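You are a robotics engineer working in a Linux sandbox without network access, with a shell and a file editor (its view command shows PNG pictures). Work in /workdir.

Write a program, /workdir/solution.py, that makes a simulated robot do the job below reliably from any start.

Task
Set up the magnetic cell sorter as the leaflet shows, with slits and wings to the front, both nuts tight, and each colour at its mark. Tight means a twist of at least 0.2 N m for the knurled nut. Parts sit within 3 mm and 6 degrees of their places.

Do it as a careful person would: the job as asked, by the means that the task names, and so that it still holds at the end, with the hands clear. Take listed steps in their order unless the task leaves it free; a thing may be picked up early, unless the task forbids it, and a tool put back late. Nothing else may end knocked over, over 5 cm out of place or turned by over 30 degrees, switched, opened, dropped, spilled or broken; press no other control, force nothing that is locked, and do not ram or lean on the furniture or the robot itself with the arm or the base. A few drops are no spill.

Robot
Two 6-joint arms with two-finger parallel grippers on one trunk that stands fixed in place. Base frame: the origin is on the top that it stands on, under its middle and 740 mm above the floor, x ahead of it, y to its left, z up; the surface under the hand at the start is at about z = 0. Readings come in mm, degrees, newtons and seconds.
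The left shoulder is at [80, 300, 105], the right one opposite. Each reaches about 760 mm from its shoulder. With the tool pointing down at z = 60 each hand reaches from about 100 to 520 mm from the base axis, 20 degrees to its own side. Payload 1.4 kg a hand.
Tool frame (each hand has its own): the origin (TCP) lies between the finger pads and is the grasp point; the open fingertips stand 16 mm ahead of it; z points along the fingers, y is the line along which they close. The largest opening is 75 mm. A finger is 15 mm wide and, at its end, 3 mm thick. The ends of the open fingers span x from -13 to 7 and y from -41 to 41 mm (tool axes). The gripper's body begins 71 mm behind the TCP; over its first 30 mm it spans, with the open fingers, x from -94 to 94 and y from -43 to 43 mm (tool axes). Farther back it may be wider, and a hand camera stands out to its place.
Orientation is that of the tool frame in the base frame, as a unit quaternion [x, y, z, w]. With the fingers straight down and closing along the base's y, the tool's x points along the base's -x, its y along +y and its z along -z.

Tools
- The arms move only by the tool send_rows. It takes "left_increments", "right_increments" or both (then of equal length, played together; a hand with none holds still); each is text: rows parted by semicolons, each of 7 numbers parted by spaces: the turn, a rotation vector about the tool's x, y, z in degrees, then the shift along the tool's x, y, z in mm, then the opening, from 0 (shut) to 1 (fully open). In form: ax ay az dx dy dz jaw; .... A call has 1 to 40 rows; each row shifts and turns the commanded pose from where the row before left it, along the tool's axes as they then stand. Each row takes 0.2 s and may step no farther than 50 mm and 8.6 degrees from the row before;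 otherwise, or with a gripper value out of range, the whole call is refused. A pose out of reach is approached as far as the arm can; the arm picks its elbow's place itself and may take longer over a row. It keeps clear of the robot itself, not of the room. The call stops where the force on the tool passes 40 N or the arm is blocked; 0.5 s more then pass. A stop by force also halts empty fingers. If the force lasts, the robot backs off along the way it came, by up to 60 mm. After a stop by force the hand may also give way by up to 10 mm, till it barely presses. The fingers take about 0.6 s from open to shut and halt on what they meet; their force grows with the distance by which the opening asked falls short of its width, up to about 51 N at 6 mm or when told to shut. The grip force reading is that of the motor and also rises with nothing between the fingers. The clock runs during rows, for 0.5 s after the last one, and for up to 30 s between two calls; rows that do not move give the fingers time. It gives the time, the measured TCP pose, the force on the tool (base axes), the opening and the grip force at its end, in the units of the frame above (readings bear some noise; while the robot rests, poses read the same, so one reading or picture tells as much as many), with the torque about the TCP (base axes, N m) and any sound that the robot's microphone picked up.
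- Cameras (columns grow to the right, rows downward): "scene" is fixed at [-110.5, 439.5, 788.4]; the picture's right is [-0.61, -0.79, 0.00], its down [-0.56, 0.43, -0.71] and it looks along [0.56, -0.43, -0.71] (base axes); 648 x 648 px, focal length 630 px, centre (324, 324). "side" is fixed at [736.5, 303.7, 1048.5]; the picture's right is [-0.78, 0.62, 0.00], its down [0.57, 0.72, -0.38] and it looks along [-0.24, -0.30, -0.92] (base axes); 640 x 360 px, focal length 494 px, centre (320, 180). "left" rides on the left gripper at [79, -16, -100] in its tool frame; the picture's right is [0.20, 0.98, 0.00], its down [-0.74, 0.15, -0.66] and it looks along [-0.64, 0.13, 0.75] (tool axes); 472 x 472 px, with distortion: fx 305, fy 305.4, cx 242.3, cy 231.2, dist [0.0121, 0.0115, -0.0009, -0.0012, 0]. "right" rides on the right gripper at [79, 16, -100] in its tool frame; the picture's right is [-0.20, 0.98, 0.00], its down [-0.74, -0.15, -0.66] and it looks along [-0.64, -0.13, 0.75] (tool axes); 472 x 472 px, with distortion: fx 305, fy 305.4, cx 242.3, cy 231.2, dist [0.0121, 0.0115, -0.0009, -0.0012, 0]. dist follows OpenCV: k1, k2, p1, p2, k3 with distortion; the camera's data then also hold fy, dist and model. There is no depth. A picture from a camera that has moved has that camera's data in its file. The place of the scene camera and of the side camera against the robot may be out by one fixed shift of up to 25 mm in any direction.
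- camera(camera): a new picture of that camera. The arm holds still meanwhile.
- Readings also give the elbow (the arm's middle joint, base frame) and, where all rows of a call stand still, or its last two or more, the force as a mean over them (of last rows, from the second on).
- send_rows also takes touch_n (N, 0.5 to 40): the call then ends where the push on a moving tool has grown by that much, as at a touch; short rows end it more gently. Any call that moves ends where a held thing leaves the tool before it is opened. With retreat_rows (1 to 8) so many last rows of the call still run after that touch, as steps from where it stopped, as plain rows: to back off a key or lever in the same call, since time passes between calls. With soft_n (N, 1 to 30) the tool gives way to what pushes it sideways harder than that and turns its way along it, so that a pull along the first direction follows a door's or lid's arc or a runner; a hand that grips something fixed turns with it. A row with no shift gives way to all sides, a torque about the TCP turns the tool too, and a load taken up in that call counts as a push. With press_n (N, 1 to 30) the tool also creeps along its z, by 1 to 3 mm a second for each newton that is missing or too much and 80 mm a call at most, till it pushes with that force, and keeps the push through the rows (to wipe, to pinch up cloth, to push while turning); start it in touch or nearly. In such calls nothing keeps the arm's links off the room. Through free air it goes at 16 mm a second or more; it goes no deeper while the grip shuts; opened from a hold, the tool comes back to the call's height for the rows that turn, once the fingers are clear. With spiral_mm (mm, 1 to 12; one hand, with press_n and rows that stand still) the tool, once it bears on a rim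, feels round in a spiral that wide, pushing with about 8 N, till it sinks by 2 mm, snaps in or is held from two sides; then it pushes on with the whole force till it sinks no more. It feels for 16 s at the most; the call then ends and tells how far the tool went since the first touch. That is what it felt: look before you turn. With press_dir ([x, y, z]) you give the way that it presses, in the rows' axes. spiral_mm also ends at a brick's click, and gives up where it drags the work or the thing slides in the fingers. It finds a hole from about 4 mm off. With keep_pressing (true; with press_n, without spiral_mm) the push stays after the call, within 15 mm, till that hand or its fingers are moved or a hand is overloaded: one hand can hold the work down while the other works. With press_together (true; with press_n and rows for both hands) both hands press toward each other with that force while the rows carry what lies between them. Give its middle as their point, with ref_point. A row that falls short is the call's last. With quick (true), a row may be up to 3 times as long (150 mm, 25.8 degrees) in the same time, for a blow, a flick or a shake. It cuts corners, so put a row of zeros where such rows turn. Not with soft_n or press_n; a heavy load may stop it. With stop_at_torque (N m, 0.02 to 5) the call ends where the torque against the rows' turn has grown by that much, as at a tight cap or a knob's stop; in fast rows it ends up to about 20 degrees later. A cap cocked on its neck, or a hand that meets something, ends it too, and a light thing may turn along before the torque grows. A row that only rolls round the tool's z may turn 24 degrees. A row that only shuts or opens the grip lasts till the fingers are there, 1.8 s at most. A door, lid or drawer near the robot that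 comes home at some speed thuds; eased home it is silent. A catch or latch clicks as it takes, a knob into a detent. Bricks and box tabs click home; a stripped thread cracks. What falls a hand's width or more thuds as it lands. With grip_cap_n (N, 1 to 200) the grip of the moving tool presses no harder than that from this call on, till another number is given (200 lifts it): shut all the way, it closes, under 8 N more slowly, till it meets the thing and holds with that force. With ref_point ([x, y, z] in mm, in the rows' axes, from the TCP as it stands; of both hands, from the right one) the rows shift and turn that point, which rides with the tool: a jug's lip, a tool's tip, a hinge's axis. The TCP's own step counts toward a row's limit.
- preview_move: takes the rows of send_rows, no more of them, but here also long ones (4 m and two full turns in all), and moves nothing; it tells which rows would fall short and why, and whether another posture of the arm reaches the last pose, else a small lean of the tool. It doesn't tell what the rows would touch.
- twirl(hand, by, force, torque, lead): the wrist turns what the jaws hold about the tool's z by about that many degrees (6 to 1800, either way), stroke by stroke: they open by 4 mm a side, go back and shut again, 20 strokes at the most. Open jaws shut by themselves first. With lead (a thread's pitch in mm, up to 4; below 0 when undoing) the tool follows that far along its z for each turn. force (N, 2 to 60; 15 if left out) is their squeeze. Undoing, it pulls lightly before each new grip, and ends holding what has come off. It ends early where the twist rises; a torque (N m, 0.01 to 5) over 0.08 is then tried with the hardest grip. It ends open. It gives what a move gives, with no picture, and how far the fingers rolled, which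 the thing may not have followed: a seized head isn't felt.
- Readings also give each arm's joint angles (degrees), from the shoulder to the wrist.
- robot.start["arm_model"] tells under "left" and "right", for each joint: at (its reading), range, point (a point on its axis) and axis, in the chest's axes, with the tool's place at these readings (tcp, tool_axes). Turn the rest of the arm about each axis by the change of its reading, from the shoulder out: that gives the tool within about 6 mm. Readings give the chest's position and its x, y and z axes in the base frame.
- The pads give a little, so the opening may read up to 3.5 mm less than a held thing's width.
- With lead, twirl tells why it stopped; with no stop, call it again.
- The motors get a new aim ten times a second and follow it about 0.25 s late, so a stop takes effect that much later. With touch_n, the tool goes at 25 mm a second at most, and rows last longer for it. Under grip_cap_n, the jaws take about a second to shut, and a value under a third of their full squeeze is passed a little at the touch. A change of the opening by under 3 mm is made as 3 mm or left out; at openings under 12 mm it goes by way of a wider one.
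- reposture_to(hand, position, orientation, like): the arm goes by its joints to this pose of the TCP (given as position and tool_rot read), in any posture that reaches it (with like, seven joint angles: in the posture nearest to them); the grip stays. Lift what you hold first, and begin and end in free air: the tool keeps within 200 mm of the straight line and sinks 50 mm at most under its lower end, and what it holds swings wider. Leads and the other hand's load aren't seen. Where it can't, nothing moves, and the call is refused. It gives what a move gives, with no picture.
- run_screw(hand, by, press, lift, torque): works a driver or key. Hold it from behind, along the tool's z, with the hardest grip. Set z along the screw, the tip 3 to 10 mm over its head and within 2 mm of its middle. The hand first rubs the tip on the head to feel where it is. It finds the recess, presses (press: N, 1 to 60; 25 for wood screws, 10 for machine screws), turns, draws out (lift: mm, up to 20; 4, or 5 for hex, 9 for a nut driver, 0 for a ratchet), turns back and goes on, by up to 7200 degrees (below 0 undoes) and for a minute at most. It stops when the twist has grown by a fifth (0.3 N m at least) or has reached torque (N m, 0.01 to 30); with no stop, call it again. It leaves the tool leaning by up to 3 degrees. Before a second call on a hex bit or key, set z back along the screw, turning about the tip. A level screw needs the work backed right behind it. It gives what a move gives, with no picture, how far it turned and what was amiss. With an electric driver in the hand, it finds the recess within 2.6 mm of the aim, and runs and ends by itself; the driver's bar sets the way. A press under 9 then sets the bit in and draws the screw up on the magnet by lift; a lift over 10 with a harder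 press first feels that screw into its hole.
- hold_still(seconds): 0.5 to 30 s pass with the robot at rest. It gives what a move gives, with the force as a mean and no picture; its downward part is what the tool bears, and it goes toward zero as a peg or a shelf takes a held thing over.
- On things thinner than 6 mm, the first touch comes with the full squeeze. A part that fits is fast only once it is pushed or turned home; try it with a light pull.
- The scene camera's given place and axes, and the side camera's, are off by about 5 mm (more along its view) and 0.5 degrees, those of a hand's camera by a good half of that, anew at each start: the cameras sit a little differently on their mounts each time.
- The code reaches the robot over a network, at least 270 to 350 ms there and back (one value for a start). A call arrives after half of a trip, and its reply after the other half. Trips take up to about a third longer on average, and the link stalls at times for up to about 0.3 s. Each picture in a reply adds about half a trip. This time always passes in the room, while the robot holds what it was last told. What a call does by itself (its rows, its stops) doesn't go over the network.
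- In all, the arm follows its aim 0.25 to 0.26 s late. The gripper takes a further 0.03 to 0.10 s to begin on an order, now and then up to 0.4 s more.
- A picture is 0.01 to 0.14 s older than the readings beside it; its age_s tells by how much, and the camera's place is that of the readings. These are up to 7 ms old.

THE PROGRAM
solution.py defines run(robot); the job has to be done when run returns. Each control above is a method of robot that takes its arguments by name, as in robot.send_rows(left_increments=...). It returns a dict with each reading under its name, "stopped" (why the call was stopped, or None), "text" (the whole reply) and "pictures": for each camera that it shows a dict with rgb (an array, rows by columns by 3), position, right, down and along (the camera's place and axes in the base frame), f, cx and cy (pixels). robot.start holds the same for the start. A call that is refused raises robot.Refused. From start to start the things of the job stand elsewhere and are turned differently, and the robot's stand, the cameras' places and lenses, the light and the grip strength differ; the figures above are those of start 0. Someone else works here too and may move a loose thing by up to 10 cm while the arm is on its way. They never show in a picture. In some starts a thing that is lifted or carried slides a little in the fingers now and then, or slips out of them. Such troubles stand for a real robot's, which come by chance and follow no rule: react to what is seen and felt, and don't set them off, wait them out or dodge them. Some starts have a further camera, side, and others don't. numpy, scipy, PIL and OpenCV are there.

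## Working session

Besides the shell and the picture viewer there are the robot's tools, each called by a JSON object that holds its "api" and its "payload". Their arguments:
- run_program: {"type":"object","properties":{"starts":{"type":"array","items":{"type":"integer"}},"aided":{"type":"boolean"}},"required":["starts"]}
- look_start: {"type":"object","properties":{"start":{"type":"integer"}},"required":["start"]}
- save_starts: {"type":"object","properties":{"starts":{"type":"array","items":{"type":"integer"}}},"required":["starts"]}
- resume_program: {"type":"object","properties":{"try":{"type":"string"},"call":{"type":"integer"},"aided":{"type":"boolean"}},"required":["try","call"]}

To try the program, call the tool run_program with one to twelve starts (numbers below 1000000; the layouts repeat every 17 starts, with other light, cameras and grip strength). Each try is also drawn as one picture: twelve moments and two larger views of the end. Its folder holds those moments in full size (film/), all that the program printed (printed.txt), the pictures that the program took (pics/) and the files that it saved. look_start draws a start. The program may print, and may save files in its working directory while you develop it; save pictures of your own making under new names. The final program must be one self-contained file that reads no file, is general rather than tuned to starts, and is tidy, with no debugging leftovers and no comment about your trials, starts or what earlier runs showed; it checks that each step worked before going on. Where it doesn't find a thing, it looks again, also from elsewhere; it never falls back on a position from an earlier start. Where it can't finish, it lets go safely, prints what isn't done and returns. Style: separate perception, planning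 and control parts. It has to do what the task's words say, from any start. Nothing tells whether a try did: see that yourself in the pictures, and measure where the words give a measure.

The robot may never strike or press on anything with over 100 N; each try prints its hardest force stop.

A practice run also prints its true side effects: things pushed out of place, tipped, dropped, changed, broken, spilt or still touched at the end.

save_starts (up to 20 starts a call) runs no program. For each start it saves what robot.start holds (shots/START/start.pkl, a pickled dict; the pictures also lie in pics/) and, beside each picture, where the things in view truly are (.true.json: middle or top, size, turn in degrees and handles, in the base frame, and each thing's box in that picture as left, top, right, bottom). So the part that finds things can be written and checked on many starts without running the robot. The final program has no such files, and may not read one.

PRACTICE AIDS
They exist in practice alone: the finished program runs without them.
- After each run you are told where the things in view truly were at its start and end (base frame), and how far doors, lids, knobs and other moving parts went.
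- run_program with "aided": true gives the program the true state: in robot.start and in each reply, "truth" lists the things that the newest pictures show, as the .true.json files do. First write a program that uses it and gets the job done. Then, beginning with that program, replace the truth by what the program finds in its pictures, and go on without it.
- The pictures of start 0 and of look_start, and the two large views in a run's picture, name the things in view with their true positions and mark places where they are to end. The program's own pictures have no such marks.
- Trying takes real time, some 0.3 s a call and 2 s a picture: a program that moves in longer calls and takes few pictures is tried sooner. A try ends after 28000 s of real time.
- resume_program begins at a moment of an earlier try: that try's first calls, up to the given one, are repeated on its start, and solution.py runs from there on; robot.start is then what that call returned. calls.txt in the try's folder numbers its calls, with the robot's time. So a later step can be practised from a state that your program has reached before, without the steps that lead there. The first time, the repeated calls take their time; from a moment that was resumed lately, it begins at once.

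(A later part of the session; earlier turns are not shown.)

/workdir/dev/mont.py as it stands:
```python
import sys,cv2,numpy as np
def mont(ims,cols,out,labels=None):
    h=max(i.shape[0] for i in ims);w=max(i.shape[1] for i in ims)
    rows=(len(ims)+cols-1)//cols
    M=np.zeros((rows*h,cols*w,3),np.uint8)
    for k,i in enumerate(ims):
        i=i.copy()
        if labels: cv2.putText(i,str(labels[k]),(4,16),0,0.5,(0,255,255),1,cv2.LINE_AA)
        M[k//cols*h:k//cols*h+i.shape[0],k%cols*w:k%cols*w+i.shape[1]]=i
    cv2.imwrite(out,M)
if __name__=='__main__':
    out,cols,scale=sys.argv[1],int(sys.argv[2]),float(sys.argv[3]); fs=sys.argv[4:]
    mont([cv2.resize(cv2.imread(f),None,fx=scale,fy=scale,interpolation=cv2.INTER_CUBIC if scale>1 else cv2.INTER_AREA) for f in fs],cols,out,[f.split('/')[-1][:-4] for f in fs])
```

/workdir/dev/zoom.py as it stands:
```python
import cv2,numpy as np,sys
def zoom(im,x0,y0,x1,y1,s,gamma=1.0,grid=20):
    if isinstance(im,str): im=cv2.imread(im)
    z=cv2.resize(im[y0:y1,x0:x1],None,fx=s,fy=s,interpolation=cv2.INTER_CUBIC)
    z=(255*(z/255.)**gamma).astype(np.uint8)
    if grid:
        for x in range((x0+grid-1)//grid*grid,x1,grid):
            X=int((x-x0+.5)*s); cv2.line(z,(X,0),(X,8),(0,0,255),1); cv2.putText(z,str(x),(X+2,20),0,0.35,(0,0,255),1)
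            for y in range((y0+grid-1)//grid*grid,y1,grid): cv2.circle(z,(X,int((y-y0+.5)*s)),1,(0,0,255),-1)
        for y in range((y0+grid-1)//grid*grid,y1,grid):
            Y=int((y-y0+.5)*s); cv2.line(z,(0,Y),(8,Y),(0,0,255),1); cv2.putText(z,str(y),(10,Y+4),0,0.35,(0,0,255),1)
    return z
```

```bash
cd /workdir && cat src/f_find.py dev/common.py dev/devlib.py dev/e5.py dev/t2.py
```

```text
# ------------------------------------------------ perception: finding things

def resting(shift, turn):
    """The doubt about a thing that lies flat on its support."""
    return (shift, shift, 0.1, 0.05, 0.05, turn)


class Finder:
    """Finds things anywhere on the table, from views whose cameras are roughly known."""

    REGION = np.array([[-120.0, -760.0], [1000.0, 560.0]])
    MIDDLE = {"tube": 55.5, "strainer": 18.0, "nut": 8.0}
    TUBE_FOOT, COLUMN_FOOT = 4.0, 5.0

    def __init__(self, world):
        self.world = world

    @staticmethod
    def on_level(view, uv, z):
        """Where the rays of pixels meet a level plane; far away for those that do not."""
        d = view.picture.rays(uv) @ view.T[:3, :3].T
        return view.T[:3, 3] + d * (z - view.T[2, 3]) / np.minimum(d[..., 2:], -1e-3)

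    def patches(self, view, colour, z, least, most):
        """Middles of the patches of a colour that would measure least to most mm across at a height."""
        found = []
        for blob in view.picture.blobs(colour, 0.25, 5):
            uv = (blob.min(0) + blob.max(0)) / 2
            p = self.on_level(view, uv, z)
            size = np.ptp(blob, axis=0).max() * apply(inv(view.T), p)[2] / view.picture.f[0]
            if least < size < most and self.inside(p):
                found.append(p)
        return found

    def inside(self, p):
        return bool((p[:2] > self.REGION[0]).all() and (p[:2] < self.REGION[1]).all())

    # -- large things, each from one view

    def beam_guesses(self, view, thing):
        colour, length, top = ("red", 158.0, RACK_TOP) if thing.kind == "rack" else ("purple", 224.0, BAR_TOP)
        for blob in view.picture.blobs(colour, 0.25, 80):
            points = self.on_level(view, blob[::len(blob) // 1500 + 1], 0.7 * top)[:, :2]
            (x, y), (a, b), yaw = cv2.minAreaRect(points.astype(np.float32))
            a, b, yaw = (a, b, yaw) if a > b else (b, a, yaw + 90)
            if 0.5 * length < a < 1.2 * length + 50 and 22 < b < 110 and self.inside(np.array([x, y])):
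                for along in (0,) if a > length - 8 else (-(length - a) / 2, (length - a) / 2):
                    for turn in (0, 180) if thing.kind == "bar" else (0,):
                        yield flat_pose(x, y, yaw) @ flat_pose(along, 0, turn), thing.shape

    def stand_guesses(self, view):
        """The four marks lie in a row; they also tell the order of the colours."""
        marks = [(c, p) for c in COLOURS for p in self.patches(view, c, BASE_TOP, 9, 36)]
        for first, a in marks:
            for last, b in marks:
                if first != last and abs(np.linalg.norm(b - a) - 3 * PITCH) < 18:
                    between = [[c for c, p in marks if np.linalg.norm(p - a - (b - a) * k / 3) < 8] for k in (1, 2)]
                    if all(between) and len({first, last, between[0][0], between[1][0]}) == 4:
                        row = flat_pose(*(a + b)[:2] / 2, np.degrees(np.arctan2(*(b - a)[1::-1])))
                        yield row @ pose(p=(0, 40.8, 0)), stand_shape((first, between[0][0], between[1][0], last))

    def large(self, view, thing, screens):
        """The best match for the stand, the rack or the bar anywhere in a view, or None."""
        best, own = None, thing.shape
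        for guess, thing.shape in list(self.stand_guesses(view) if thing.kind == "stand" else self.beam_guesses(view, thing)):
            fit = self.world.fit(view, thing, screens, guess, resting(5, 3))
            if fit.quality > 0.62 and fit.count > 30 and (best is None or fit.score() > best.score()):
                best = fit
        thing.shape = own
        return best

    # -- other things, from several views

    def judge(self, thing, guess, sigma, views, most=6):
        """Refine a guessed pose over the nearest views; gives the mean quality, the pose and the fits."""
        turn = adjoint(pose(guess[:3, :3].T))
        S, fits = turn @ np.diag(np.square(sigma, dtype=float)) @ turn.T, []
        middle = apply(guess, thing.shape.ball()[0])
        for view in sorted(views, key=lambda v: np.linalg.norm(v.T[:3, 3] - middle) / v.picture.f[0]):
            A = inv(view.T) @ guess
            if len(fits) < most and view.picture.sees(apply(A, thing.shape.ball()[0]), -40):
                fit = Fit(view.picture, thing.shape, A, S + np.diag([0.5] * 3 + [0] * 3),
                          self.world.shown(view, thing, view.screens))
                if fit.share > 0.45:
                    fits.append(fit)
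                    if fit.quality > 0.5:
                        guess = view.T @ fit.A
                        S = S @ np.linalg.inv(np.eye(6) + 0.3 * fit.likelihood()[0] @ S)
        return (sum(f.quality for f in fits) / (len(fits) + 0.3)), guess, fits

    def spots(self, views, colour, z, size):
        """Places at a height where the views agree on a small patch of a colour, best first."""
        seen = [[p for p in self.patches(v, colour, z, 0.35 * size, 1.7 * size)
                 if self.world.clear(v.picture, v.screens, apply(inv(v.T), p[None]))[0]] for v in views]
        ranked = []
        for p in [p for some in seen for p in some]:
            near = [min(some, key=lambda s: np.linalg.norm(s - p)) if some else None for some in seen]
            agree = [q is not None and np.linalg.norm(q - p) < 9 for q in near]
            against = sum(self.world.clear(v.picture, v.screens, apply(inv(v.T), p[None]))[0]
                          for v, yes in zip(views, agree) if not yes)
            ranked.append((sum(agree) - 0.5 * against, np.mean([q for q, yes in zip(near, agree) if yes], 0)))
        best = []
        for score, p in sorted(ranked, key=lambda r: -r[0]):
            if score > 0 and all(np.linalg.norm(p - q) > 14 for q in best):
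                best.append(p)
        return best

    def postures(self, thing, views, foot=0.0, lying=True):
        """(quality, pose) for the places where a small coloured thing may stand or lie, best first."""
        colour, middle = thing.colour or "brass", self.MIDDLE[thing.kind]
        radius = thing.shape.drums[0][4]
        found = []
        for p in self.spots(views, colour, foot + middle, 27)[:5]:
            quality, T, _ = self.judge(thing, pose(p=(p[0], p[1], foot)), resting(3, 0.1), views)
            found.append((quality, T))
        if lying:
            for p in self.spots(views, colour, radius, 27)[:5]:
                tries = [flat_pose(p[0], p[1], yaw, radius) @ pose(axis_rot(1, 90)) @ pose(p=(0, 0, -middle))
                         for yaw in range(0, 360, 30)]
                T = max((self.judge(thing, T, (3, 3, 0.2, 0.3, 0.3, 12), views, 2)[:2] for T in tries), key=lambda r: r[0])[1]
                quality, T, _ = self.judge(thing, T, (2, 2, 0.3, 1, 1, 6), views)
                found.append((quality - 0.03, T))
        return sorted(found, key=lambda r: -r[0])

    def slab_guesses(self, thing, views, count=4):
        """Poses where the views, laid onto the height of a holder's top, show a light oblong of its size."""
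        cell, (lo, hi) = 4.0, (thing.shape.corners.min(0), thing.shape.corners.max(0))
        grid = np.stack(np.meshgrid(*[np.arange(a, b, cell) for a, b in self.REGION.T], [hi[2]], indexing="ij"), -1)[:, :, 0]
        total, shown = np.zeros((2,) + grid.shape[:2], np.float32), np.full(grid.shape[:2], 1.0, np.float32)
        for view in views:
            X = apply(inv(view.T), grid)
            ok = self.world.clear(view.picture, view.screens, X[::3, ::3].reshape(-1, 3)).reshape(X[::3, ::3].shape[:2])
            ok = cv2.erode(np.kron(ok, np.ones((3, 3), np.uint8))[:len(X), :X.shape[1]], np.ones((5, 5)))
            light = cv2.GaussianBlur(view.picture.sample(view.picture.project(X).clip(-9, 9999)).min(-1), (0, 0), 0.7)
            slope = np.array(np.gradient(light))
            total += ok * slope / (np.hypot(*slope) + 8.0)
            shown += ok
        slope, rim = total / shown, thing.shape.points[thing.shape.points[:, 11] > 0]
        found, half = [], int(hi[0] / cell) + 4
        for yaw in range(0, 180, 3):
            R = axis_rot(2, yaw)
            at = ((rim[:, :3] - (lo + hi) / 2) @ R.T / cell).round().astype(int) + half
            kernels = np.zeros((2, 2 * half + 1, 2 * half + 1), np.float32)
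            for k in (0, 1):
                np.add.at(kernels[k], (at[:, 0], at[:, 1]), -(rim[:, 6:9] @ R.T)[:, k])
            score = sum(cv2.filter2D(slope[k], -1, kernels[k]) for k in (0, 1))
            for _ in range(3):
                i, j = np.unravel_index(score.argmax(), score.shape)
                found.append((score[i, j], flat_pose(*grid[i, j, :2], yaw)))
                score[max(i - 8, 0):i + 9, max(j - 8, 0):j + 9] = 0
        best = []
        for _, T in sorted(found, key=lambda r: -r[0]):
            if len(best) < count and all(np.linalg.norm(T[:3, 3] - B[:3, 3]) > 25 for B in best):
                best.append(T)
        return [T @ flat_pose(0, 0, turn) @ pose(p=-(lo + hi) / 2 * (1, 1, 0)) for T in best
                for turn in ((0, 180) if abs(lo[1] + hi[1]) > 1 else (0,))]

    def leaflet_guesses(self, views):
        """Its dark panel shows a purple bar."""
        middle = on_leaflet(132, 52)
        for p in self.spots(views, "purple", middle[2], 85)[:3]:
            for yaw in range(0, 360, 15):
                yield flat_pose(p[0], p[1], yaw) @ pose(p=-middle * (1, 1, 0))

    # -- the whole table

    def settle(self, views):
        for view in views:
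            self.world.recall(view)
            view.screens = self.world.screens(view)

    def track_large(self, view):
        """Find or follow the stand, the bar and the rack, and with them correct the view's camera."""
        world, seen = self.world, False
        for thing in (world.stand, world.bar, world.rack):
            if world.observe(view, [thing]).get(thing):
                seen = True
                continue
            fit = self.large(view, thing, world.screens(view))
            if fit is None:
                continue
            if not thing.known:
                T = view.T @ fit.A
                thing.shape = fit.shape
                thing.put(None, flat_pose(*T[:2, 3], yaw_of(T)), resting(60, 20))
            if world.plausible(view, thing, fit):
                world.accept(view, thing, fit)
                seen = True
        return seen

    def find_small(self, things, views):
        """Give each of these tubes, strainers and nuts the best place that nothing else has taken."""
        offers = []
        for thing in things:
            thing.local = None
        self.settle(views)
        for key in {(t.kind, t.colour) for t in things}:
            alike = [t for t in things if (t.kind, t.colour) == key]
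            foot = self.TUBE_FOOT if key[0] == "tube" else 0.0
            offers += [(quality, T, alike) for quality, T in self.postures(alike[0], views, foot)]
        for quality, T, alike in sorted(offers, key=lambda offer: -offer[0]):
            thing = next((t for t in alike if not t.known), None)
            if thing is not None and quality > 0.5:
                middle = apply(T, (0, 0, self.MIDDLE[thing.kind]))
                if all(t.shape.distance(apply(inv(t.pose()), middle)) > 3 for t in self.world.known()
                       if t.small or thing.kind != "tube"):
                    thing.put(None, T, resting(2, 0.1) if T[2, 2] > 0.7 else (2, 2, 0.5, 2, 2, 5))

    def find_fixture(self, thing, guesses, views, sigma, least=0.6):
        rough = [self.judge(thing, T, sigma, views, 3)[:2] for T in guesses]
        fine = [self.judge(thing, T, resting(2, 1), views, 8) for _, T in sorted(rough, key=lambda r: -r[0])[:4]]
        quality, T, _ = max(fine, key=lambda r: r[0], default=(0, None, None))
        if quality > least:
            thing.put(None, T, resting(2, 1))
            self.settle(views)

    def find_rest(self, views):
        world = self.world
        self.settle(views)
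        if not world.leaflet.known:
            self.find_fixture(world.leaflet, self.leaflet_guesses(views), views, resting(7, 7), 0.45)
        self.find_small([t for t in world.tubes if not t.known], views)
        tubes = np.array([t.pose()[:2, 3] for t in world.tubes if t.known and t.pose()[2, 2] > 0.7])
        if not world.tube_holder.known and len(tubes) == 4:
            along = np.linalg.svd(tubes - tubes.mean(0))[2][0]
            guess = flat_pose(*tubes.mean(0), np.degrees(np.arctan2(along[1], along[0])))
            self.find_fixture(world.tube_holder, [guess], views, resting(2, 1), 0.3)
        for holder in (world.column_holder, world.spare_holder, world.tube_holder):
            if not holder.known:
                self.settle(views)
                self.find_fixture(holder, self.slab_guesses(holder, views), views, resting(3, 2))
                if holder is world.column_holder and holder.known:
                    for i, column in enumerate(world.columns):
                        column.put(holder, pose(p=(slot_x(i, HOLDER_PITCH), 0, self.COLUMN_FOOT)), (0.3, 0.3, 0.1, 0.4, 0.4, 1.5))
        self.find_small([t for t in world.strainers + world.nuts if not t.known], views)

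    def build(self, views):
        """Work out the cameras' errors and the places of all things from the views of a survey."""
        world = self.world
        for view in views:
            world.recall(view)
            world.sight_fingers(view)
        waiting = sorted(views, key=lambda v: v.name in HANDS)
        for _ in range(2):
            waiting = [view for view in waiting if not self.track_large(view)]
        self.find_rest(views)
        for camera in world.cameras.values():
            camera.forget()
        for thing in world.known():
            if thing.parent is None and thing.local[2, 2] > 0.7:
                thing.put(None, thing.local, resting(8, 3))
        for view in views:
            world.recall(view)
            world.sight_fingers(view)
        for things in ([world.stand, world.bar, world.rack, world.column_holder, world.tube_holder, world.spare_holder],
                       world.tubes + world.strainers + world.nuts):
            for view in views:
                world.observe(view, things)
import sys,pickle,json,os,glob
for f in sorted(glob.glob('/workdir/src/[a-f]_*.py')): exec(compile(open(f).read(),f,'exec'))
import time
np.set_printoptions(precision=2,suppress=True,linewidth=200)
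sys.path.insert(0,'/workdir/dev')
from mont import mont
from zoom import zoom
from layouts import things as true_things
def reading(r,h): return pose(Rot.from_quat(r[h+'_tool_rot']).as_matrix(), r[h+'_position'])
FLAT=lambda s,a:(s,s,0.1,0.05,0.05,a)
def load_run(run):
    """world + views replayed from a Dev log"""
    L=pickle.load(open(f'/workdir/runs/{run}/log.pkl','rb'))
    if isinstance(L,list) or 'start' not in L:
        L=dict(L) if isinstance(L,dict) else dict(log=L); L['start']=pickle.load(open(f"/workdir/shots/{run.split('start')[1]}/start.pkl",'rb'))
    w=World(L['start']);V=[w.view(n,d) for n,d in L['start']['pictures'].items()];k=0
    for e in L['log']:
        for h,T,r in (L['moves'][k:e['nmove']] if 'nmove' in e else [(h,None,e['state']) for h in HANDS]):
            a=w.arms[h];q=a.kin.inverse(read_pose(r,h))[0];a.moved(q,a.side_after([q]));a.width=r[h+'_gripper_width']
        k=e.get('nmove',0);V.append(w.view(e['cam'],e['pic']))
    return w,V
def truth_init(w,s,sig=0.6):
    T=json.load(open(glob.glob(f'/workdir/shots/{s}/pics/*scene.true.json')[0]))['things']
    pool={'sorter stand':[w.stand],'collecting rack':[w.rack],'magnet bar':[w.bar],'collecting tube':list(w.tubes),'separation column':list(w.columns),'cell strainer':list(w.strainers),'knurled nut':list(w.nuts)}
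    for t in T:
        o=pool[t['name']].pop(0)
        if t['tilt']: continue
        P=flat_pose(*t['centre'][:2],t['yaw'],t['foot_top_z'][0])
        if o.kind=='column': P=P@pose(p=(0,5,0))
        o.put(None,P,(sig,sig,0.3 if o.kind in('tube','column') else .05,.05,.05,.4))
    c=np.array([t.pose()[:3,3] for t in w.tubes]).mean(0);w.tube_holder.put(None,flat_pose(*c[:2],yaw_of(w.tubes[0].pose())),FLAT(.6,.4))
    c=np.array([t.pose()[:3,3] for t in w.columns]).mean(0);w.column_holder.put(None,flat_pose(*c[:2],yaw_of(w.columns[0].pose())),FLAT(.6,.4))
def draw(w,v,s=2,crop=None,gamma=0.8,things=None,flip=False):
    w.recall(v);p=v.picture;im=np.clip(p.rgb[...,::-1],0,255).astype(np.uint8)
    x0,y0,x1,y1=crop or (0,0,*p.size);z=zoom(im,x0,y0,x1,y1,s,gamma,0);sc=w.screens(v)
    for t in things or w.known():
        A=inv(v.T)@t.pose();eye=inv(A)[:3,3];P=t.shape.outline(eye)[:,:3];X=apply(A,P)
        if not len(P): continue
        ok=w.clear(p,sc,X,t)&~t.shape.hides(eye,P,-.4)
        for u in p.project(X[ok]): cv2.circle(z,tuple(((u-(x0,y0)+.5)*s*16-8).astype(int)),12,(255,255,0) if t.kind!='column' else (255,0,255),-1,cv2.LINE_AA,4)
    return z[::-1,::-1].copy() if flip else z
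def calibrated(run,reps=3):
    w,V=load_run(run);truth_init(w,run.split('start')[1])
    for rep in range(reps):
        for c in w.cameras.values(): c.forget()
        for v in V:
            w.recall(v)
            for t in [w.stand,w.bar,w.rack]+w.strainers+w.nuts[:1]+w.tubes:
                if not t.known: continue
                f=w.fit(v,t,w.screens(v));big=t.shape.ball()[1]>60
                if f.count>(25 if big else 6) and f.quality>.6 and f.surprise<20 and (rep or big): w.accept(v,t,f)
            v.final=v.T
    return w,V
NAMES={'stand':'sorter stand','rack':'collecting rack','bar':'magnet bar','tube':'collecting tube','column':'separation column','strainer':'cell strainer','nut':'knurled nut'}
def compare(w,T):
    out=[]
    for t in w.things:
        if not t.known: out.append('%s MISSING'%t.name);continue
        if t.kind not in NAMES: continue
        P=t.pose();h={'stand':77,'rack':18,'bar':15,'tube':37.5,'column':46.5,'strainer':14,'nut':8}[t.kind]
        c=apply(P,(0,-5*(t.kind=='column'),h));C=[x for x in T if x['name']==NAMES[t.kind]]
        if t.kind in('tube','strainer') and len(C)==4: C=[C[COLOURS.index(t.colour)]]
        if not C: continue
        x=min(C,key=lambda x:np.linalg.norm(c-x['centre']));e=c-x['centre']
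        if t.kind=='nut' and np.linalg.norm(e)>20 and len(C)==1: out.append('nut2(%.0f,%.0f%s)'%(*c[:2],' LYING' if P[2,2]<.7 else ''));continue
        dy=wrap(yaw_of(P)-x['yaw']) if t.kind in('stand','bar','column') else wrap(2*(yaw_of(P)-x['yaw']))/2 if t.kind=='rack' else 0
        bad=np.linalg.norm(e)>7 or abs(dy)>2 or (P[2,2]<.7)!=(x['tilt']>45)
        if bad or t.kind in('stand','nut') or P[2,2]<.7: out.append('%s%s(%.1f,%.1f,%.1f;%.1f)'%('BAD ' if bad else '',t.name,*e,dy))
    return ' '.join(out)
import pickle, os, time
np.set_printoptions(precision=2,suppress=True,linewidth=200)
def reading(r,h): return pose(Rot.from_quat(r[h+'_tool_rot']).as_matrix(), r[h+'_position'])
def joints(r,h): return np.array(r[h+'_joint angles'])[[0,1,3,4,5,6]]
def rows_path(A,path,jaw,step=40,ang=8):
    out=[];P=A
    for B in path:
        A=P
        n=max(1,int(np.ceil(max(np.linalg.norm(A[:3,3]-B[:3,3])/step,np.linalg.norm(rotvec(inv(A)@B))/ang))))
        for i in range(1,n+1):
            Q=blend(A,B,i/n);D=inv(P)@Q;P=Q
            out.append(' '.join('%.3f'%v for v in [*rotvec(D),*D[:3,3],jaw]))
    return out
class Dev:
    def __init__(s,robot):
        s.robot=robot; s.r=robot.start; s.log=[]; s.cmd={h:reading(robot.start,h) for h in HANDS}; s.kin={h:Kinematics(h) for h in HANDS}
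        s.jaw={h:1.0 for h in HANDS}; s.moves=[]; s.verbose=True
    def go(s,h,T,jaw=None,step=40,ang=8,**kw):
        if jaw is not None: s.jaw[h]=jaw
        path=T if isinstance(T,list) else [T]; T=path[-1]
        rows=rows_path(s.cmd[h],path,s.jaw[h],step,ang)
        for i in range(0,len(rows),40):
            r=s.robot.send_rows(**{h+'_increments':';'.join(rows[i:i+40])},**kw)
            if r['stopped']: break
        s.cmd[h]=T; s.r=r; M=reading(r,h); s.moves.append((h,T,{k:v for k,v in r.items() if k!='pictures'}))
        if s.verbose or r['stopped']: print(h,'t',r['time_s'],'at',M[:3,3],'err',M[:3,3]-T[:3,3],rotvec(inv(T)@M),'F',r[h+'_wrist_force'],r[h+'_torque'],'w',r[h+'_gripper_width'],r[h+'_grip_force'],r['stopped'])
        return r
    def jgo(s,h,T,**kw):
        k=s.kin[h]; a=k.inverse(s.cmd[h])[0]; b=k.inverse(T)[0]; n=int(np.abs(a-b).max()/6)+1
        return s.go(h,[k.forward(a+(b-a)*i/n) for i in range(1,n+1)],**kw)
    def cam(s,c,tag=None):
        r=s.robot.camera(camera=c)
        s.log.append(dict(cam=c,pic=r['pictures'][c],state={k:v for k,v in s.r.items() if k!='pictures'},cmd=dict(s.cmd),tag=tag,truth=r.get('truth'),nmove=len(s.moves))); return r
    def save(s): pickle.dump(dict(log=s.log,moves=s.moves,start=s.robot.start),open('log.pkl','wb'))
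def cam_mount(h):
    s=-1 if h=='left' else 1
    r=np.array([-0.203*s,0.979,0]);a=np.array([-0.643,-0.133*s,0.754]);a=unit(a);r=unit(r-a*(r@a))
    return pose(np.stack([r,np.cross(a,r),a],1),(79,16*s,-100))
def run(robot):
    d=Dev(robot); d.verbose=False
    q={h:joints(robot.start,h) for h in HANDS}
    def jq(h,qs,jaw=None):
        k=d.kin[h];a=k.inverse(d.cmd[h])[0];path=[]
        for b in qs:
            b=np.array(b,float);n=int(np.abs(a-b).max()/6)+1
            path+=[k.forward(a+(b-a)*i/n) for i in range(1,n+1)];a=b
        r=d.go(h,path,jaw)
        if 'out of reach' in r['text']: print('OOR',h,qs)
    park=lambda h:[q[h][0],-45,100,85,90,0]
    for h in HANDS:
        jq(h,[q[h]+(0,-35,0,0,0,0),park(h)])
    d.cam('scene','park')
    if 'side' in robot.start['pictures']: d.cam('side','park')
    for h in HANDS:
        P=[[0,-40,110,85,55,87],[0,-5,77,83,51,87],[20,20,50,85,51,87],[45,-5,77,83,51,87],[30,-15,80,85,90,0],[45,-5,77,83,129,-87],[80,-20,95,85,129,-87]]
        if q[h][0]<-30: P=[[-70,-5,77,83,51,87],[-40,-5,77,83,51,87]]+P
        for i,p in enumerate(P):
            jq(h,[p],[1,.66,.33,.16,0,.5,1,1,1][i]);d.cam(h,'survey')
        jq(h,[park(h)],1)
    d.save(); print('done',d.r['time_s'],time.process_time())
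exec(open('/workdir/dev/common.py').read())
for run in sys.argv[1:]:
    w,V=load_run(run);t0=time.time();Finder(w).build(V)
    T=json.load(open(glob.glob(f"/workdir/shots/{run.split('start')[1]}/pics/*scene.true.json")[0]))['things']
    print(run,'%.0fs'%(time.time()-t0),w.stand.shape.order==COLOURS,compare(w,T),flush=True)
    cv2.imwrite(f'/workdir/v/s_{run}.png',draw(w,V[4],1))
```

View /workdir/start0/pics/000_scene.png

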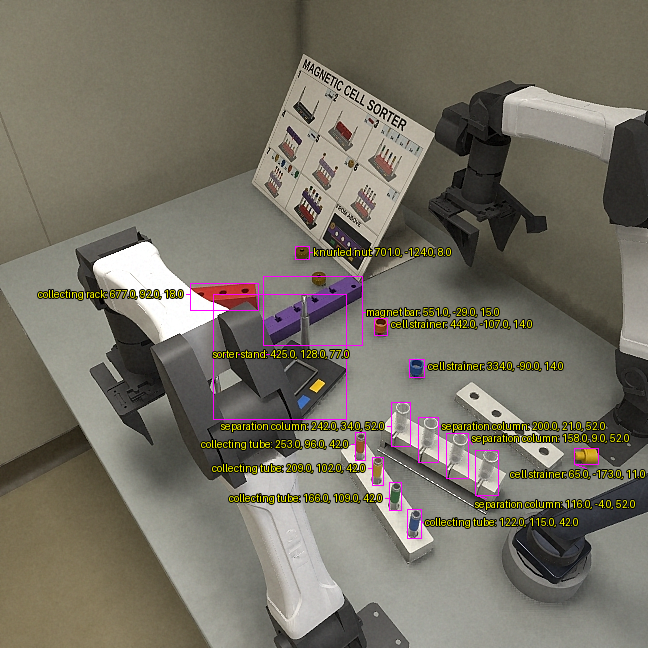

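```bash
cd /workdir && cat dev/layouts.py; ls v | head -80; python3 - <<'E'
import json,glob
for s in range(17):
    T=json.load(open(glob.glob(f'/workdir/shots/{s}/pics/*scene.true.json')[0]))['things']
    o=[]
    for t in T:
        n=t['name'].split()[-1]
        if n in('stand','rack','bar','nut'): o.append('%s(%.0f,%.0f;%.0f)'%(n,*t['centre'][:2],t['yaw']))
    for n in('tube','column','strainer'):
        c=[t for t in T if t['name'].endswith(n)]
        if n=='strainer': o.append('str'+''.join('(%.0f,%.0f%s)'%(*t['centre'][:2],'L' if t['tilt'] else '') for t in c))
        else: o.append('%s(%.0f,%.0f;%.0f)'%(n,sum(t['centre'][0] for t in c)/len(c),sum(t['centre'][1] for t in c)/len(c),c[0]['yaw']))
    print(s,' '.join(o))
E
```

```text
import json,glob,numpy as np,cv2,pickle,sys
sys.path.insert(0,'/workdir/dev')
from mont import mont
def things(s):
    out=[]
    for f in glob.glob(f'/workdir/shots/{s}/pics/*.true.json'):
        for t in json.load(open(f))['things']:
            if not any(o['name']==t['name'] and np.hypot(*(np.array(o['centre'])-t['centre'])[:2])<3 for o in out): out.append(t)
    return out
if __name__=='__main__':
    ims=[]
    for s in range(17):
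        k=0.36;im=np.full((450,330,3),235,np.uint8)
        px=lambda x,y:(int(165-y*k*1+ -40+40),int(400-x*k*1))
        im=np.full((380,450,3),235,np.uint8)
        px=lambda x,y:(int(210-y*k),int(340-x*k))
        for sy in (300,-300):
            cv2.circle(im,px(60,sy),12,(0,0,0),1)
            for r,c in((460,(200,200,200)),(660,(170,170,255))): cv2.circle(im,px(60,sy),int(r*k),c,1)
        cv2.circle(im,px(0,0),int(55*k),(0,0,0),1)
        col={'sorter stand':(60,60,60),'collecting rack':(0,0,220),'magnet bar':(160,40,130),'collecting tube':(0,150,0),'separation column':(200,120,0),'cell strainer':(0,160,255),'knurled nut':(0,90,130)}
        for t in things(s):
            x,y,_=t['centre'];a=np.radians(t['yaw']);w,h=t['size'][:2]
            R=np.array([[np.cos(a),-np.sin(a)],[np.sin(a),np.cos(a)]])
            P=[px(*(R@(i*w/2,j*h/2)+(x,y))) for i,j in((-1,-1),(1,-1),(1,1),(-1,1))]
            cv2.fillConvexPoly(im,np.array(P),col[t['name']])
            if t['name'] in('sorter stand','magnet bar'): cv2.line(im,P[0],P[1],(0,255,255),2)
        ims.append(im)
    mont(ims[:9],3,'/workdir/v/lay1.png',range(9));mont(ims[9:],3,'/workdir/v/lay2.png',range(9,17))
a.png
b.png
lay1.png
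lay2.png
s_007_start0.png
s_007_start1.png
s_007_start10.png
s_007_start13.png
s_007_start2.png
s_007_start3.png
s_007_start4.png
s_007_start5.png
s_007_start6.png
s_007_start7.png
s_007_start8.png
s_007_start9.png
sc0.png
sc1.png
sc2.png
si0.png
si1.png
0 stand(425,128;-73) rack(677,92;-120) bar(551,-29;91) nut(701,-124;-166) tube(188,106;172) column(179,15;-163) str(262,232)(442,-107)(334,-90)(65,-173L)
1 stand(443,-132;-109) rack(567,125;97) bar(728,93;-148) nut(712,-92;161) tube(276,143;-178) column(242,39;-173) str(270,-222)(206,-153)(401,119)(187,-27L)
2 stand(502,-35;-179) rack(543,123;-146) bar(761,150;-89) nut(659,-99;165) tube(326,96;166) column(246,-2;177) str(169,97)(112,91)(262,207)(548,-153)
3 stand(509,-5;85) rack(519,256;178) bar(765,37;175) nut(637,-36;-171) tube(335,87;-178) column(221,-2;-170) str(76,-50)(403,-138)(189,135)(376,162)
4 stand(494,-195;104) rack(563,10;-154) bar(777,50;-121) nut(781,-91;-66) tube(244,92;-177) column(255,20;-176) str(283,275)(214,-228)(287,-164)(440,177)
5 stand(499,155;115) rack(447,-124;-153) bar(791,61;-80) nut(751,-144;-170) tube(276,78;-170) column(185,-1;-180) str(366,-39)(356,146)(489,-39)(207,182)
6 stand(429,-162;-101) rack(589,159;-73) bar(642,-14;-179) nut(762,-93;172) tube(204,96;176) column(212,27;176) str(445,144)(315,270)(398,164)(401,114)
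7 stand(520,-20;-174) rack(730,97;-113) bar(531,189;-79) nut(779,-65;92) tube(280,94;165) column(285,18;-179) str(119,18)(330,-176)(399,-193)(350,-118)
8 stand(469,-7;22) rack(694,74;-44) bar(514,261;-29) nut(763,-39;-179) tube(225,100;-180) column(214,-6;-176) str(471,-165)(89,-161)(267,269)(186,49)
9 stand(357,96;90) rack(519,222;-30) bar(679,47;176) nut(671,-41;4) tube(156,156;-160) column(162,6;177) str(85,-142)(323,-223)(533,112)(388,-115)
10 stand(717,105;111) rack(470,-14;2) bar(640,-144;-179) nut(733,-79;-150) tube(233,122;160) column(195,24;180) str(500,168)(169,253)(384,211)(100,-144)
11 stand(470,-23;-180) rack(729,70;-69) bar(479,209;-68) nut(724,-113;-121) tube(298,189;-174) column(175,11;-164) str(538,-124)(359,75)(586,-128)(286,-262)
12 stand(555,165;137) rack(675,-157;177) bar(695,-13;177) nut(742,-81;160) tube(312,190;168) column(194,24;175) str(358,-107)(478,-86)(426,14)(397,-156)
13 stand(359,-177;-7) rack(102,-144;-22) bar(163,85;-150) nut(360,65;-89) tube(192,-472;-68) column(289,-419;-96) str(415,-322)(80,-584)(519,-317)(457,-472)
14 stand(457,-168;-94) rack(783,50;159) bar(543,153;-40) nut(702,-95;161) nut(571,-133;-65) tube(214,173;143) column(284,-2;172) str(344,-90)(156,43)(384,73)
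15 stand(398,-68;179) rack(520,94;102) bar(726,-11;-168) nut(678,-129;165) tube(216,166;-168) column(165,0;-176) str(9,-114)(208,66)(393,134)(191,-185)
16 stand(499,66;-77) rack(744,140;-173) bar(762,20;0) nut(767,-35;-166) tube(246,80;167) column(230,-6;173) str(189,202)(97,32)(292,-179)(242,268)
```

View /workdir/v/lay1.png

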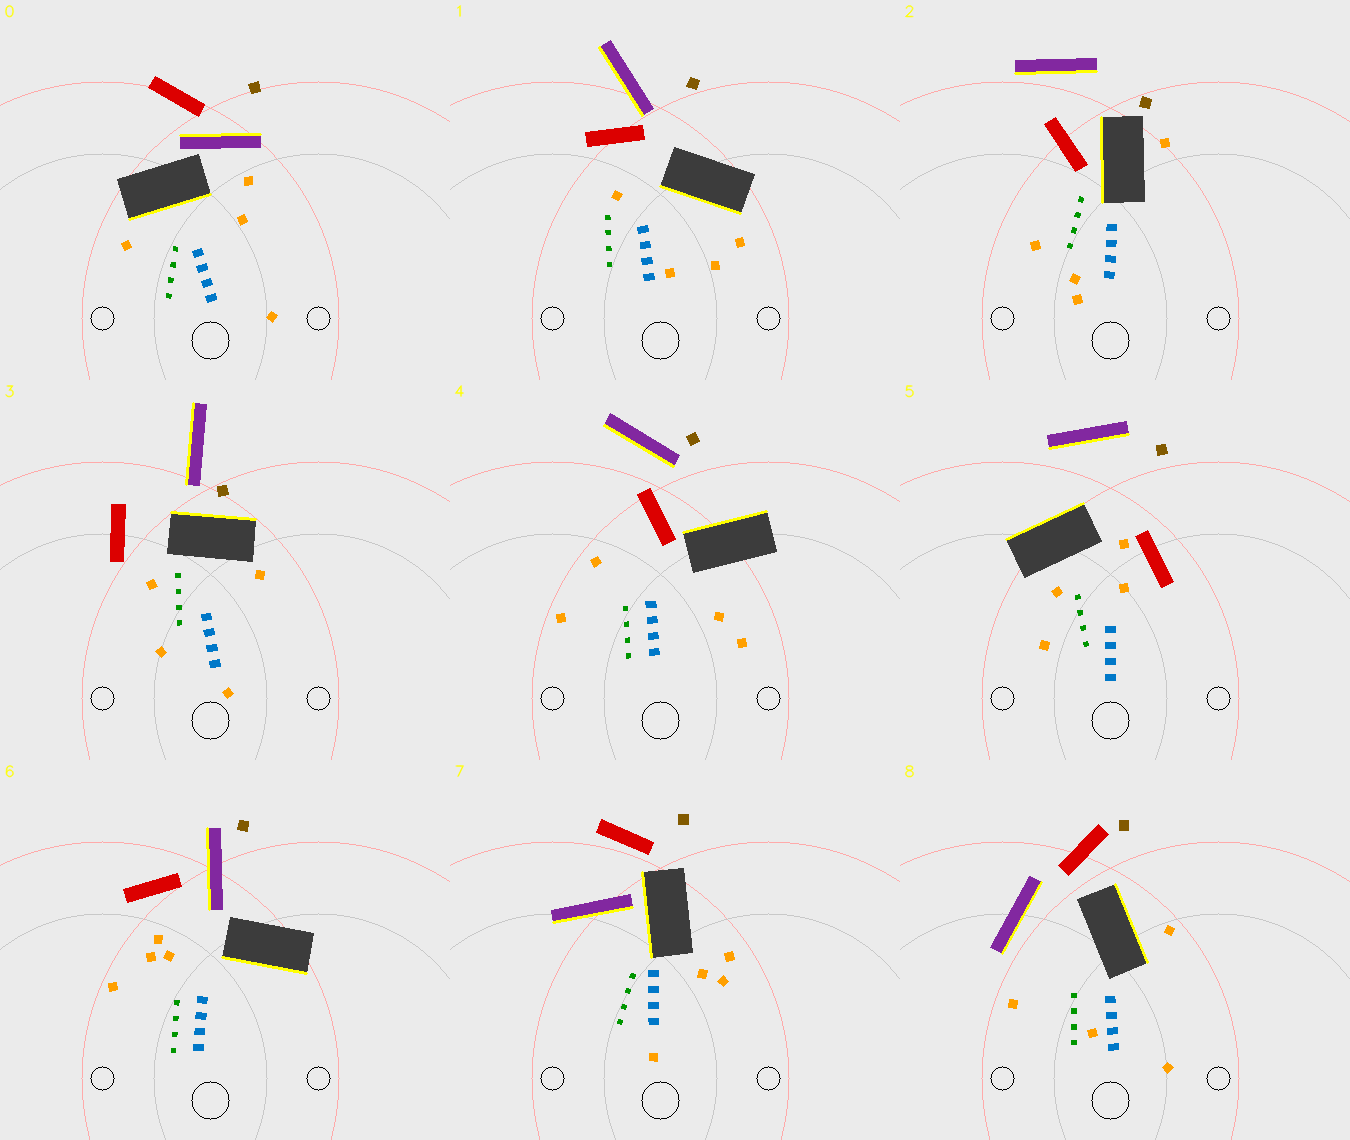

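View /workdir/v/lay2.png

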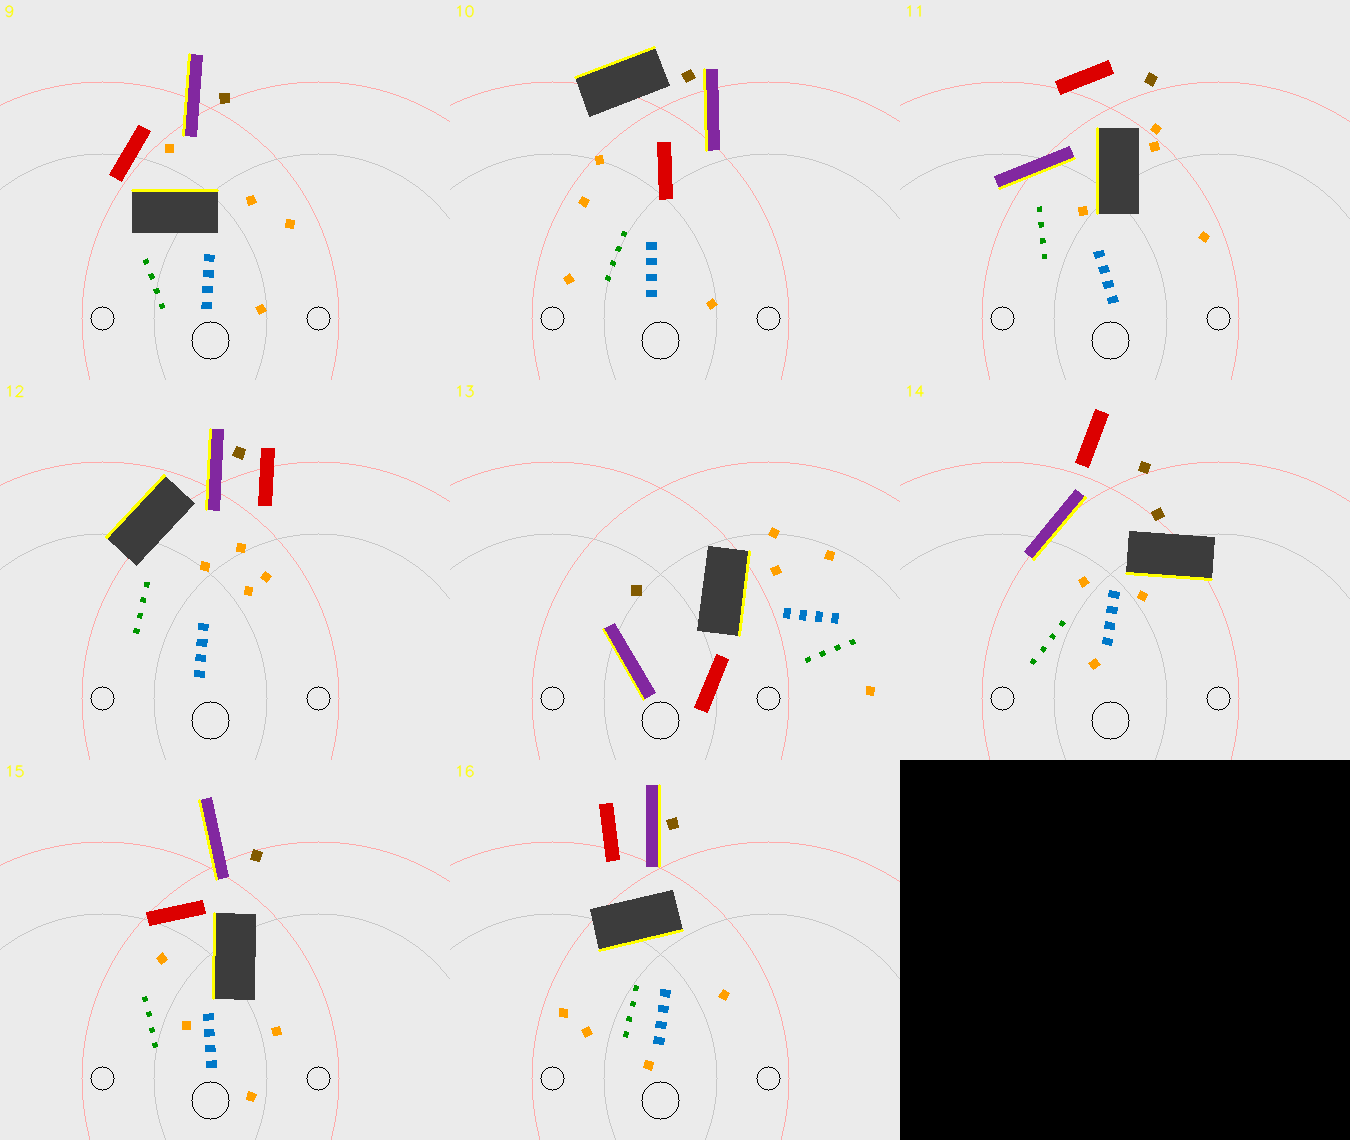

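```bash
cd /workdir && cat dev/e4.py dev/fr1.py; head -c 2500 runs/006_start14/printed.txt; cat runs/007_start0/calls.txt | head -8 | cut -c1-200
```

```text
def run(robot):
    d=Dev(robot); d.verbose=False; h='left'; k=d.kin[h]
    def extra(r): return [l for l in r['text'].split('\n') if not l.startswith(('left_','right_','chest','time','left joints','right joints'))]
    T0=pose(tool_rot(-10,30),(430,330,170)); d.go(h,T0); q0=k.inverse(T0)[0]
    def meas(): return k.inverse(reading(d.r,h))[0]-q0
    def jrows(L): return d.go(h,[k.forward(q0+x) for x in L])
    print('stairs')
    for u in list(np.arange(0.25,2.1,.25))+list(np.arange(1.75,-2.1,-.25))+list(np.arange(-1.75,1.1,.25)):
        jrows([u*np.ones(6)]); print('%.2f'%u,u-meas(),joints(d.r,h)-q0)
    print('dither')
    db=np.array([.25,.65,.55,.6,.5,.42]);rng=np.random.default_rng(0)
    for rep in (1,2):
      for i in range(4):
        x=rng.uniform(-3,3,6); jrows([x+db*a for a in (1.8,-1.7,1.55,-1.4,1.25,-1.1,1,-.8,.5) for _ in range(rep)]+[x]); print(rep,x-meas())
    print('ramps')
    x=np.zeros(6);jrows([x])
    for n in (1,4,10):
      for s in (1,1,-1,-1):
        y=x+s*2; jrows([x+(y-x)*i/n for i in range(1,n+1)]); x=y; print(n,s,x-meas())
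    print('reposture')
    for T in [T0,shifted(T0,(2,0,0)),shifted(T0,(0,0,-30))]:
        t=d.r['time_s'];r=robot.reposture_to(hand=h,position=list(map(float,T[:3,3])),orientation=list(map(float,Rot.from_matrix(T[:3,:3]).as_quat())));d.r=r;d.cmd[h]=T
        print(r['time_s']-t,reading(r,h)[:3,3]-T[:3,3],k.inverse(T)[0]-k.inverse(reading(r,h))[0],extra(r))
        d.go(h,T);print('  ',reading(d.r,h)[:3,3]-T[:3,3])
    d.verbose=True
    T1=pose(tool_rot(-10,20),(330,380,50));d.go(h,T1,0)
    r=d.go(h,shifted(T1,(0,0,-70)),step=3,touch_n=4);print(extra(r))
    d.go(h,d.cmd[h]);d.go(h,shifted(d.cmd[h],(0,0,40)))
    r=robot.preview_move(left_increments='0 0 0 0 0 0 0');print(r['text'])
    r=robot.preview_move(left_increments='0 0 0 0 0 -600 0');print(r['text'])
    T1=d.cmd[h]=reading(d.r,h)
    r=d.go(h,shifted(T1,(0,0,-35)),step=5)
    for i in range(6): d.go(h,shifted(d.cmd[h],(0,0,-4)))
    d.go(h,shifted(d.cmd[h],(0,0,50)))
    r=d.go(h,shifted(d.cmd[h],(0,0,-25)))
    r=d.go(h,[d.cmd[h]]*10,press_n=6,press_dir=list(map(float,-d.cmd[h][2,:3])));print(extra(r))
    d.go(h,d.cmd[h]);d.go(h,shifted(d.cmd[h],(0,0,40)))
exec(open('/workdir/dev/err2.py').read().split("def fit")[0])
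for (r,h),d in A.items():
    k=Kinematics(h)
    E=np.array([e['qc']-k.inverse(e['T'])[0] for e in d]);S=np.array([np.sign(e['q']-e['qp'])*(abs(e['q']-e['qp'])>1.5) for e in d]);G=np.array([grav(k,e['q']) for e in d])
    print(r,h)
    for j in range(6):
        m=S[:,j]!=0;X=np.c_[np.ones(m.sum()),S[m,j]];x=np.linalg.lstsq(X,E[m,j],rcond=None)[0]
        X2=np.c_[X,G[m,j]-G[m,j].mean(),S[m,j]*(abs(G[m,j])-abs(G[m,j]).mean())];x2=np.linalg.lstsq(X2,E[m,j],rcond=1e-3)[0]
        print('  j',j,'off,db',x,'sd %.2f'%(E[m,j]-X@x).std(),'g %.2f+-%.2f'%(G[m,j].mean(),G[m,j].std()),x2,'sd %.2f'%(E[m,j]-X2@x2).std())
stairs
0.25 [ 0.06 -0.53  0.56 -0.27 -0.15 -0.05] [ 0.23  0.74 -0.17  0.37  0.42  0.3 ]
0.50 [ 0.21 -0.24  0.3   0.08  0.1   0.11] [0.33 0.74 0.23 0.37 0.52 0.4 ]
0.75 [ 0.39 -0.03  0.4   0.07  0.27  0.47] [0.33 0.74 0.43 0.57 0.52 0.4 ]
1.00 [0.32 0.29 0.06 0.51 0.34 0.57] [0.73 0.74 0.93 0.47 0.62 0.4 ]
1.25 [0.42 0.46 0.26 0.44 0.53 0.59] [0.83 0.84 0.93 0.87 0.72 0.6 ]
1.50 [0.51 0.54 0.5  0.42 0.69 0.49] [1.03 0.94 0.93 1.07 0.82 1.  ]
1.75 [ 0.47  0.63 -0.05  0.51  0.46  0.36] [1.23 1.14 1.73 1.27 1.22 1.3 ]
2.00 [0.38 0.62 0.24 0.66 0.6  0.19] [1.63 1.34 1.83 1.37 1.42 1.7 ]
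1.75 [ 0.02  0.47 -0.14  0.46  0.26  0.1 ] [1.73 1.34 1.83 1.37 1.42 1.7 ]
1.50 [ 0.1   0.17 -0.28  0.09  0.19 -0.11] [1.43 1.34 1.73 1.37 1.42 1.6 ]
1.25 [-0.16 -0.09 -0.47 -0.18 -0.19 -0.46] [1.43 1.34 1.73 1.37 1.42 1.7 ]
1.00 [-0.2  -0.28 -0.72 -0.39 -0.28 -0.29] [1.13 1.24 1.73 1.27 1.22 1.3 ]
0.75 [-0.19 -0.58 -0.74 -0.4  -0.39  0.02] [0.93 1.24 1.53 1.07 1.12 0.8 ]
0.50 [-0.32 -0.77 -0.9  -0.31 -0.64 -0.25] [0.83 1.24 1.43 0.77 1.12 0.8 ]
0.25 [-0.23 -0.74 -0.55 -0.44 -0.54 -0.17] [0.53 1.04 0.73 0.67 0.82 0.5 ]
0.00 [-0.16 -0.71 -0.61 -0.4  -0.37 -0.12] [0.23 0.74 0.63 0.37 0.42 0.1 ]
-0.25 [-0.35 -0.6  -0.66 -0.35 -0.66 -0.34] [ 0.13  0.24  0.53 -0.03  0.52  0.1 ]
-0.50 [-0.15 -0.67 -0.87 -0.25 -0.14 -0.37] [-0.27  0.14  0.33 -0.23 -0.28 -0.1 ]
-0.75 [-0.33 -0.76 -0.73 -0.45 -0.37 -0.22] [-0.37 -0.06  0.03 -0.43 -0.28 -0.4 ]
-1.00 [-0.29 -0.9  -0.34 -0.57 -0.28 -0.21] [-0.67 -0.16 -0.57 -0.43 -0.68 -0.7 ]
-1.25 [-0.29 -0.89 -0.65 -0.43 -0.43 -0.4 ] [-0.97 -0.36 -0.57 -0.83 -0.88 -0.8 ]
-1.50 [-0.15 -0.97 -0.65 -0.49 -0.17 -0.19] [-1.37 -0.46 -0.97 -0.93 -1.28 -1.3 ]
-1.75 [-0.13 -0.99 -0.45 -0.62 -0.07 -0.2 ] [-1.57 -0.76 -1.27 -1.23 -1.58 -1.5 ]
-2.00 [-0.33 -0.83 -0.58 -0.38 -0.47 -0.55] [-1.67 -1.16 -1.37 -1.63 -1.58 -1.5 ]
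-1.75 [-0.07 -0.63 -0.26 -0.19 -0.14 -0.06] [-1.67 -1.16 -1.37 -1.73 -1.58 -1.7 ]
-1.50 [ 0.13 -0.26 -0.17  0.23  0.1   0.13] [-1.57 -1.26 -1.37 -1.73 -1.58 -1.6 ]
-1.25 [ 0.15 -0.11  0.2   0.26  0.21  0.33] [-1.37 -1.16 -1.37 -1.63 -1.48 -1.6 ]
-1.00 [0.42 0.1  0.48 0.35 0.63 0.44] [-1.37 -1.16 -1.37 -1.53 -1.48 -1.3 ]
-0.75 [0.08 0.42 0.28 0.68 0.   0.25] [-0.87 -1.16 -1.17 -1.33 -0.88 -1.  ]
-0.50 [0.2  0.55 0.19 0.67 0.2  0.18] [-0.77 -0.96 -0.87 -1.03 -0.78 -0.7 ]
-0.25 [0.36 0.64 0.33 0.58 0.55 0.48] [-0.57 -0.96 -0.57 -0.83 -0.78 -0.7 ]
0.00 [0.35 0.41 0.04 0.31 0.53 0.38] [-0.37 -0.36 -0.07 -0.33 -0.68 -0.4 ]
0.25 [0.25 0.43 0.26 0.19 0.311 3.1 s send_rows
2 6.4 s send_rows
3 6.7 s camera
4 7.2 s camera
5 11.2 s send_rows
6 11.5 s camera
7 13.7 s send_rows
8 14.0 s camera
```

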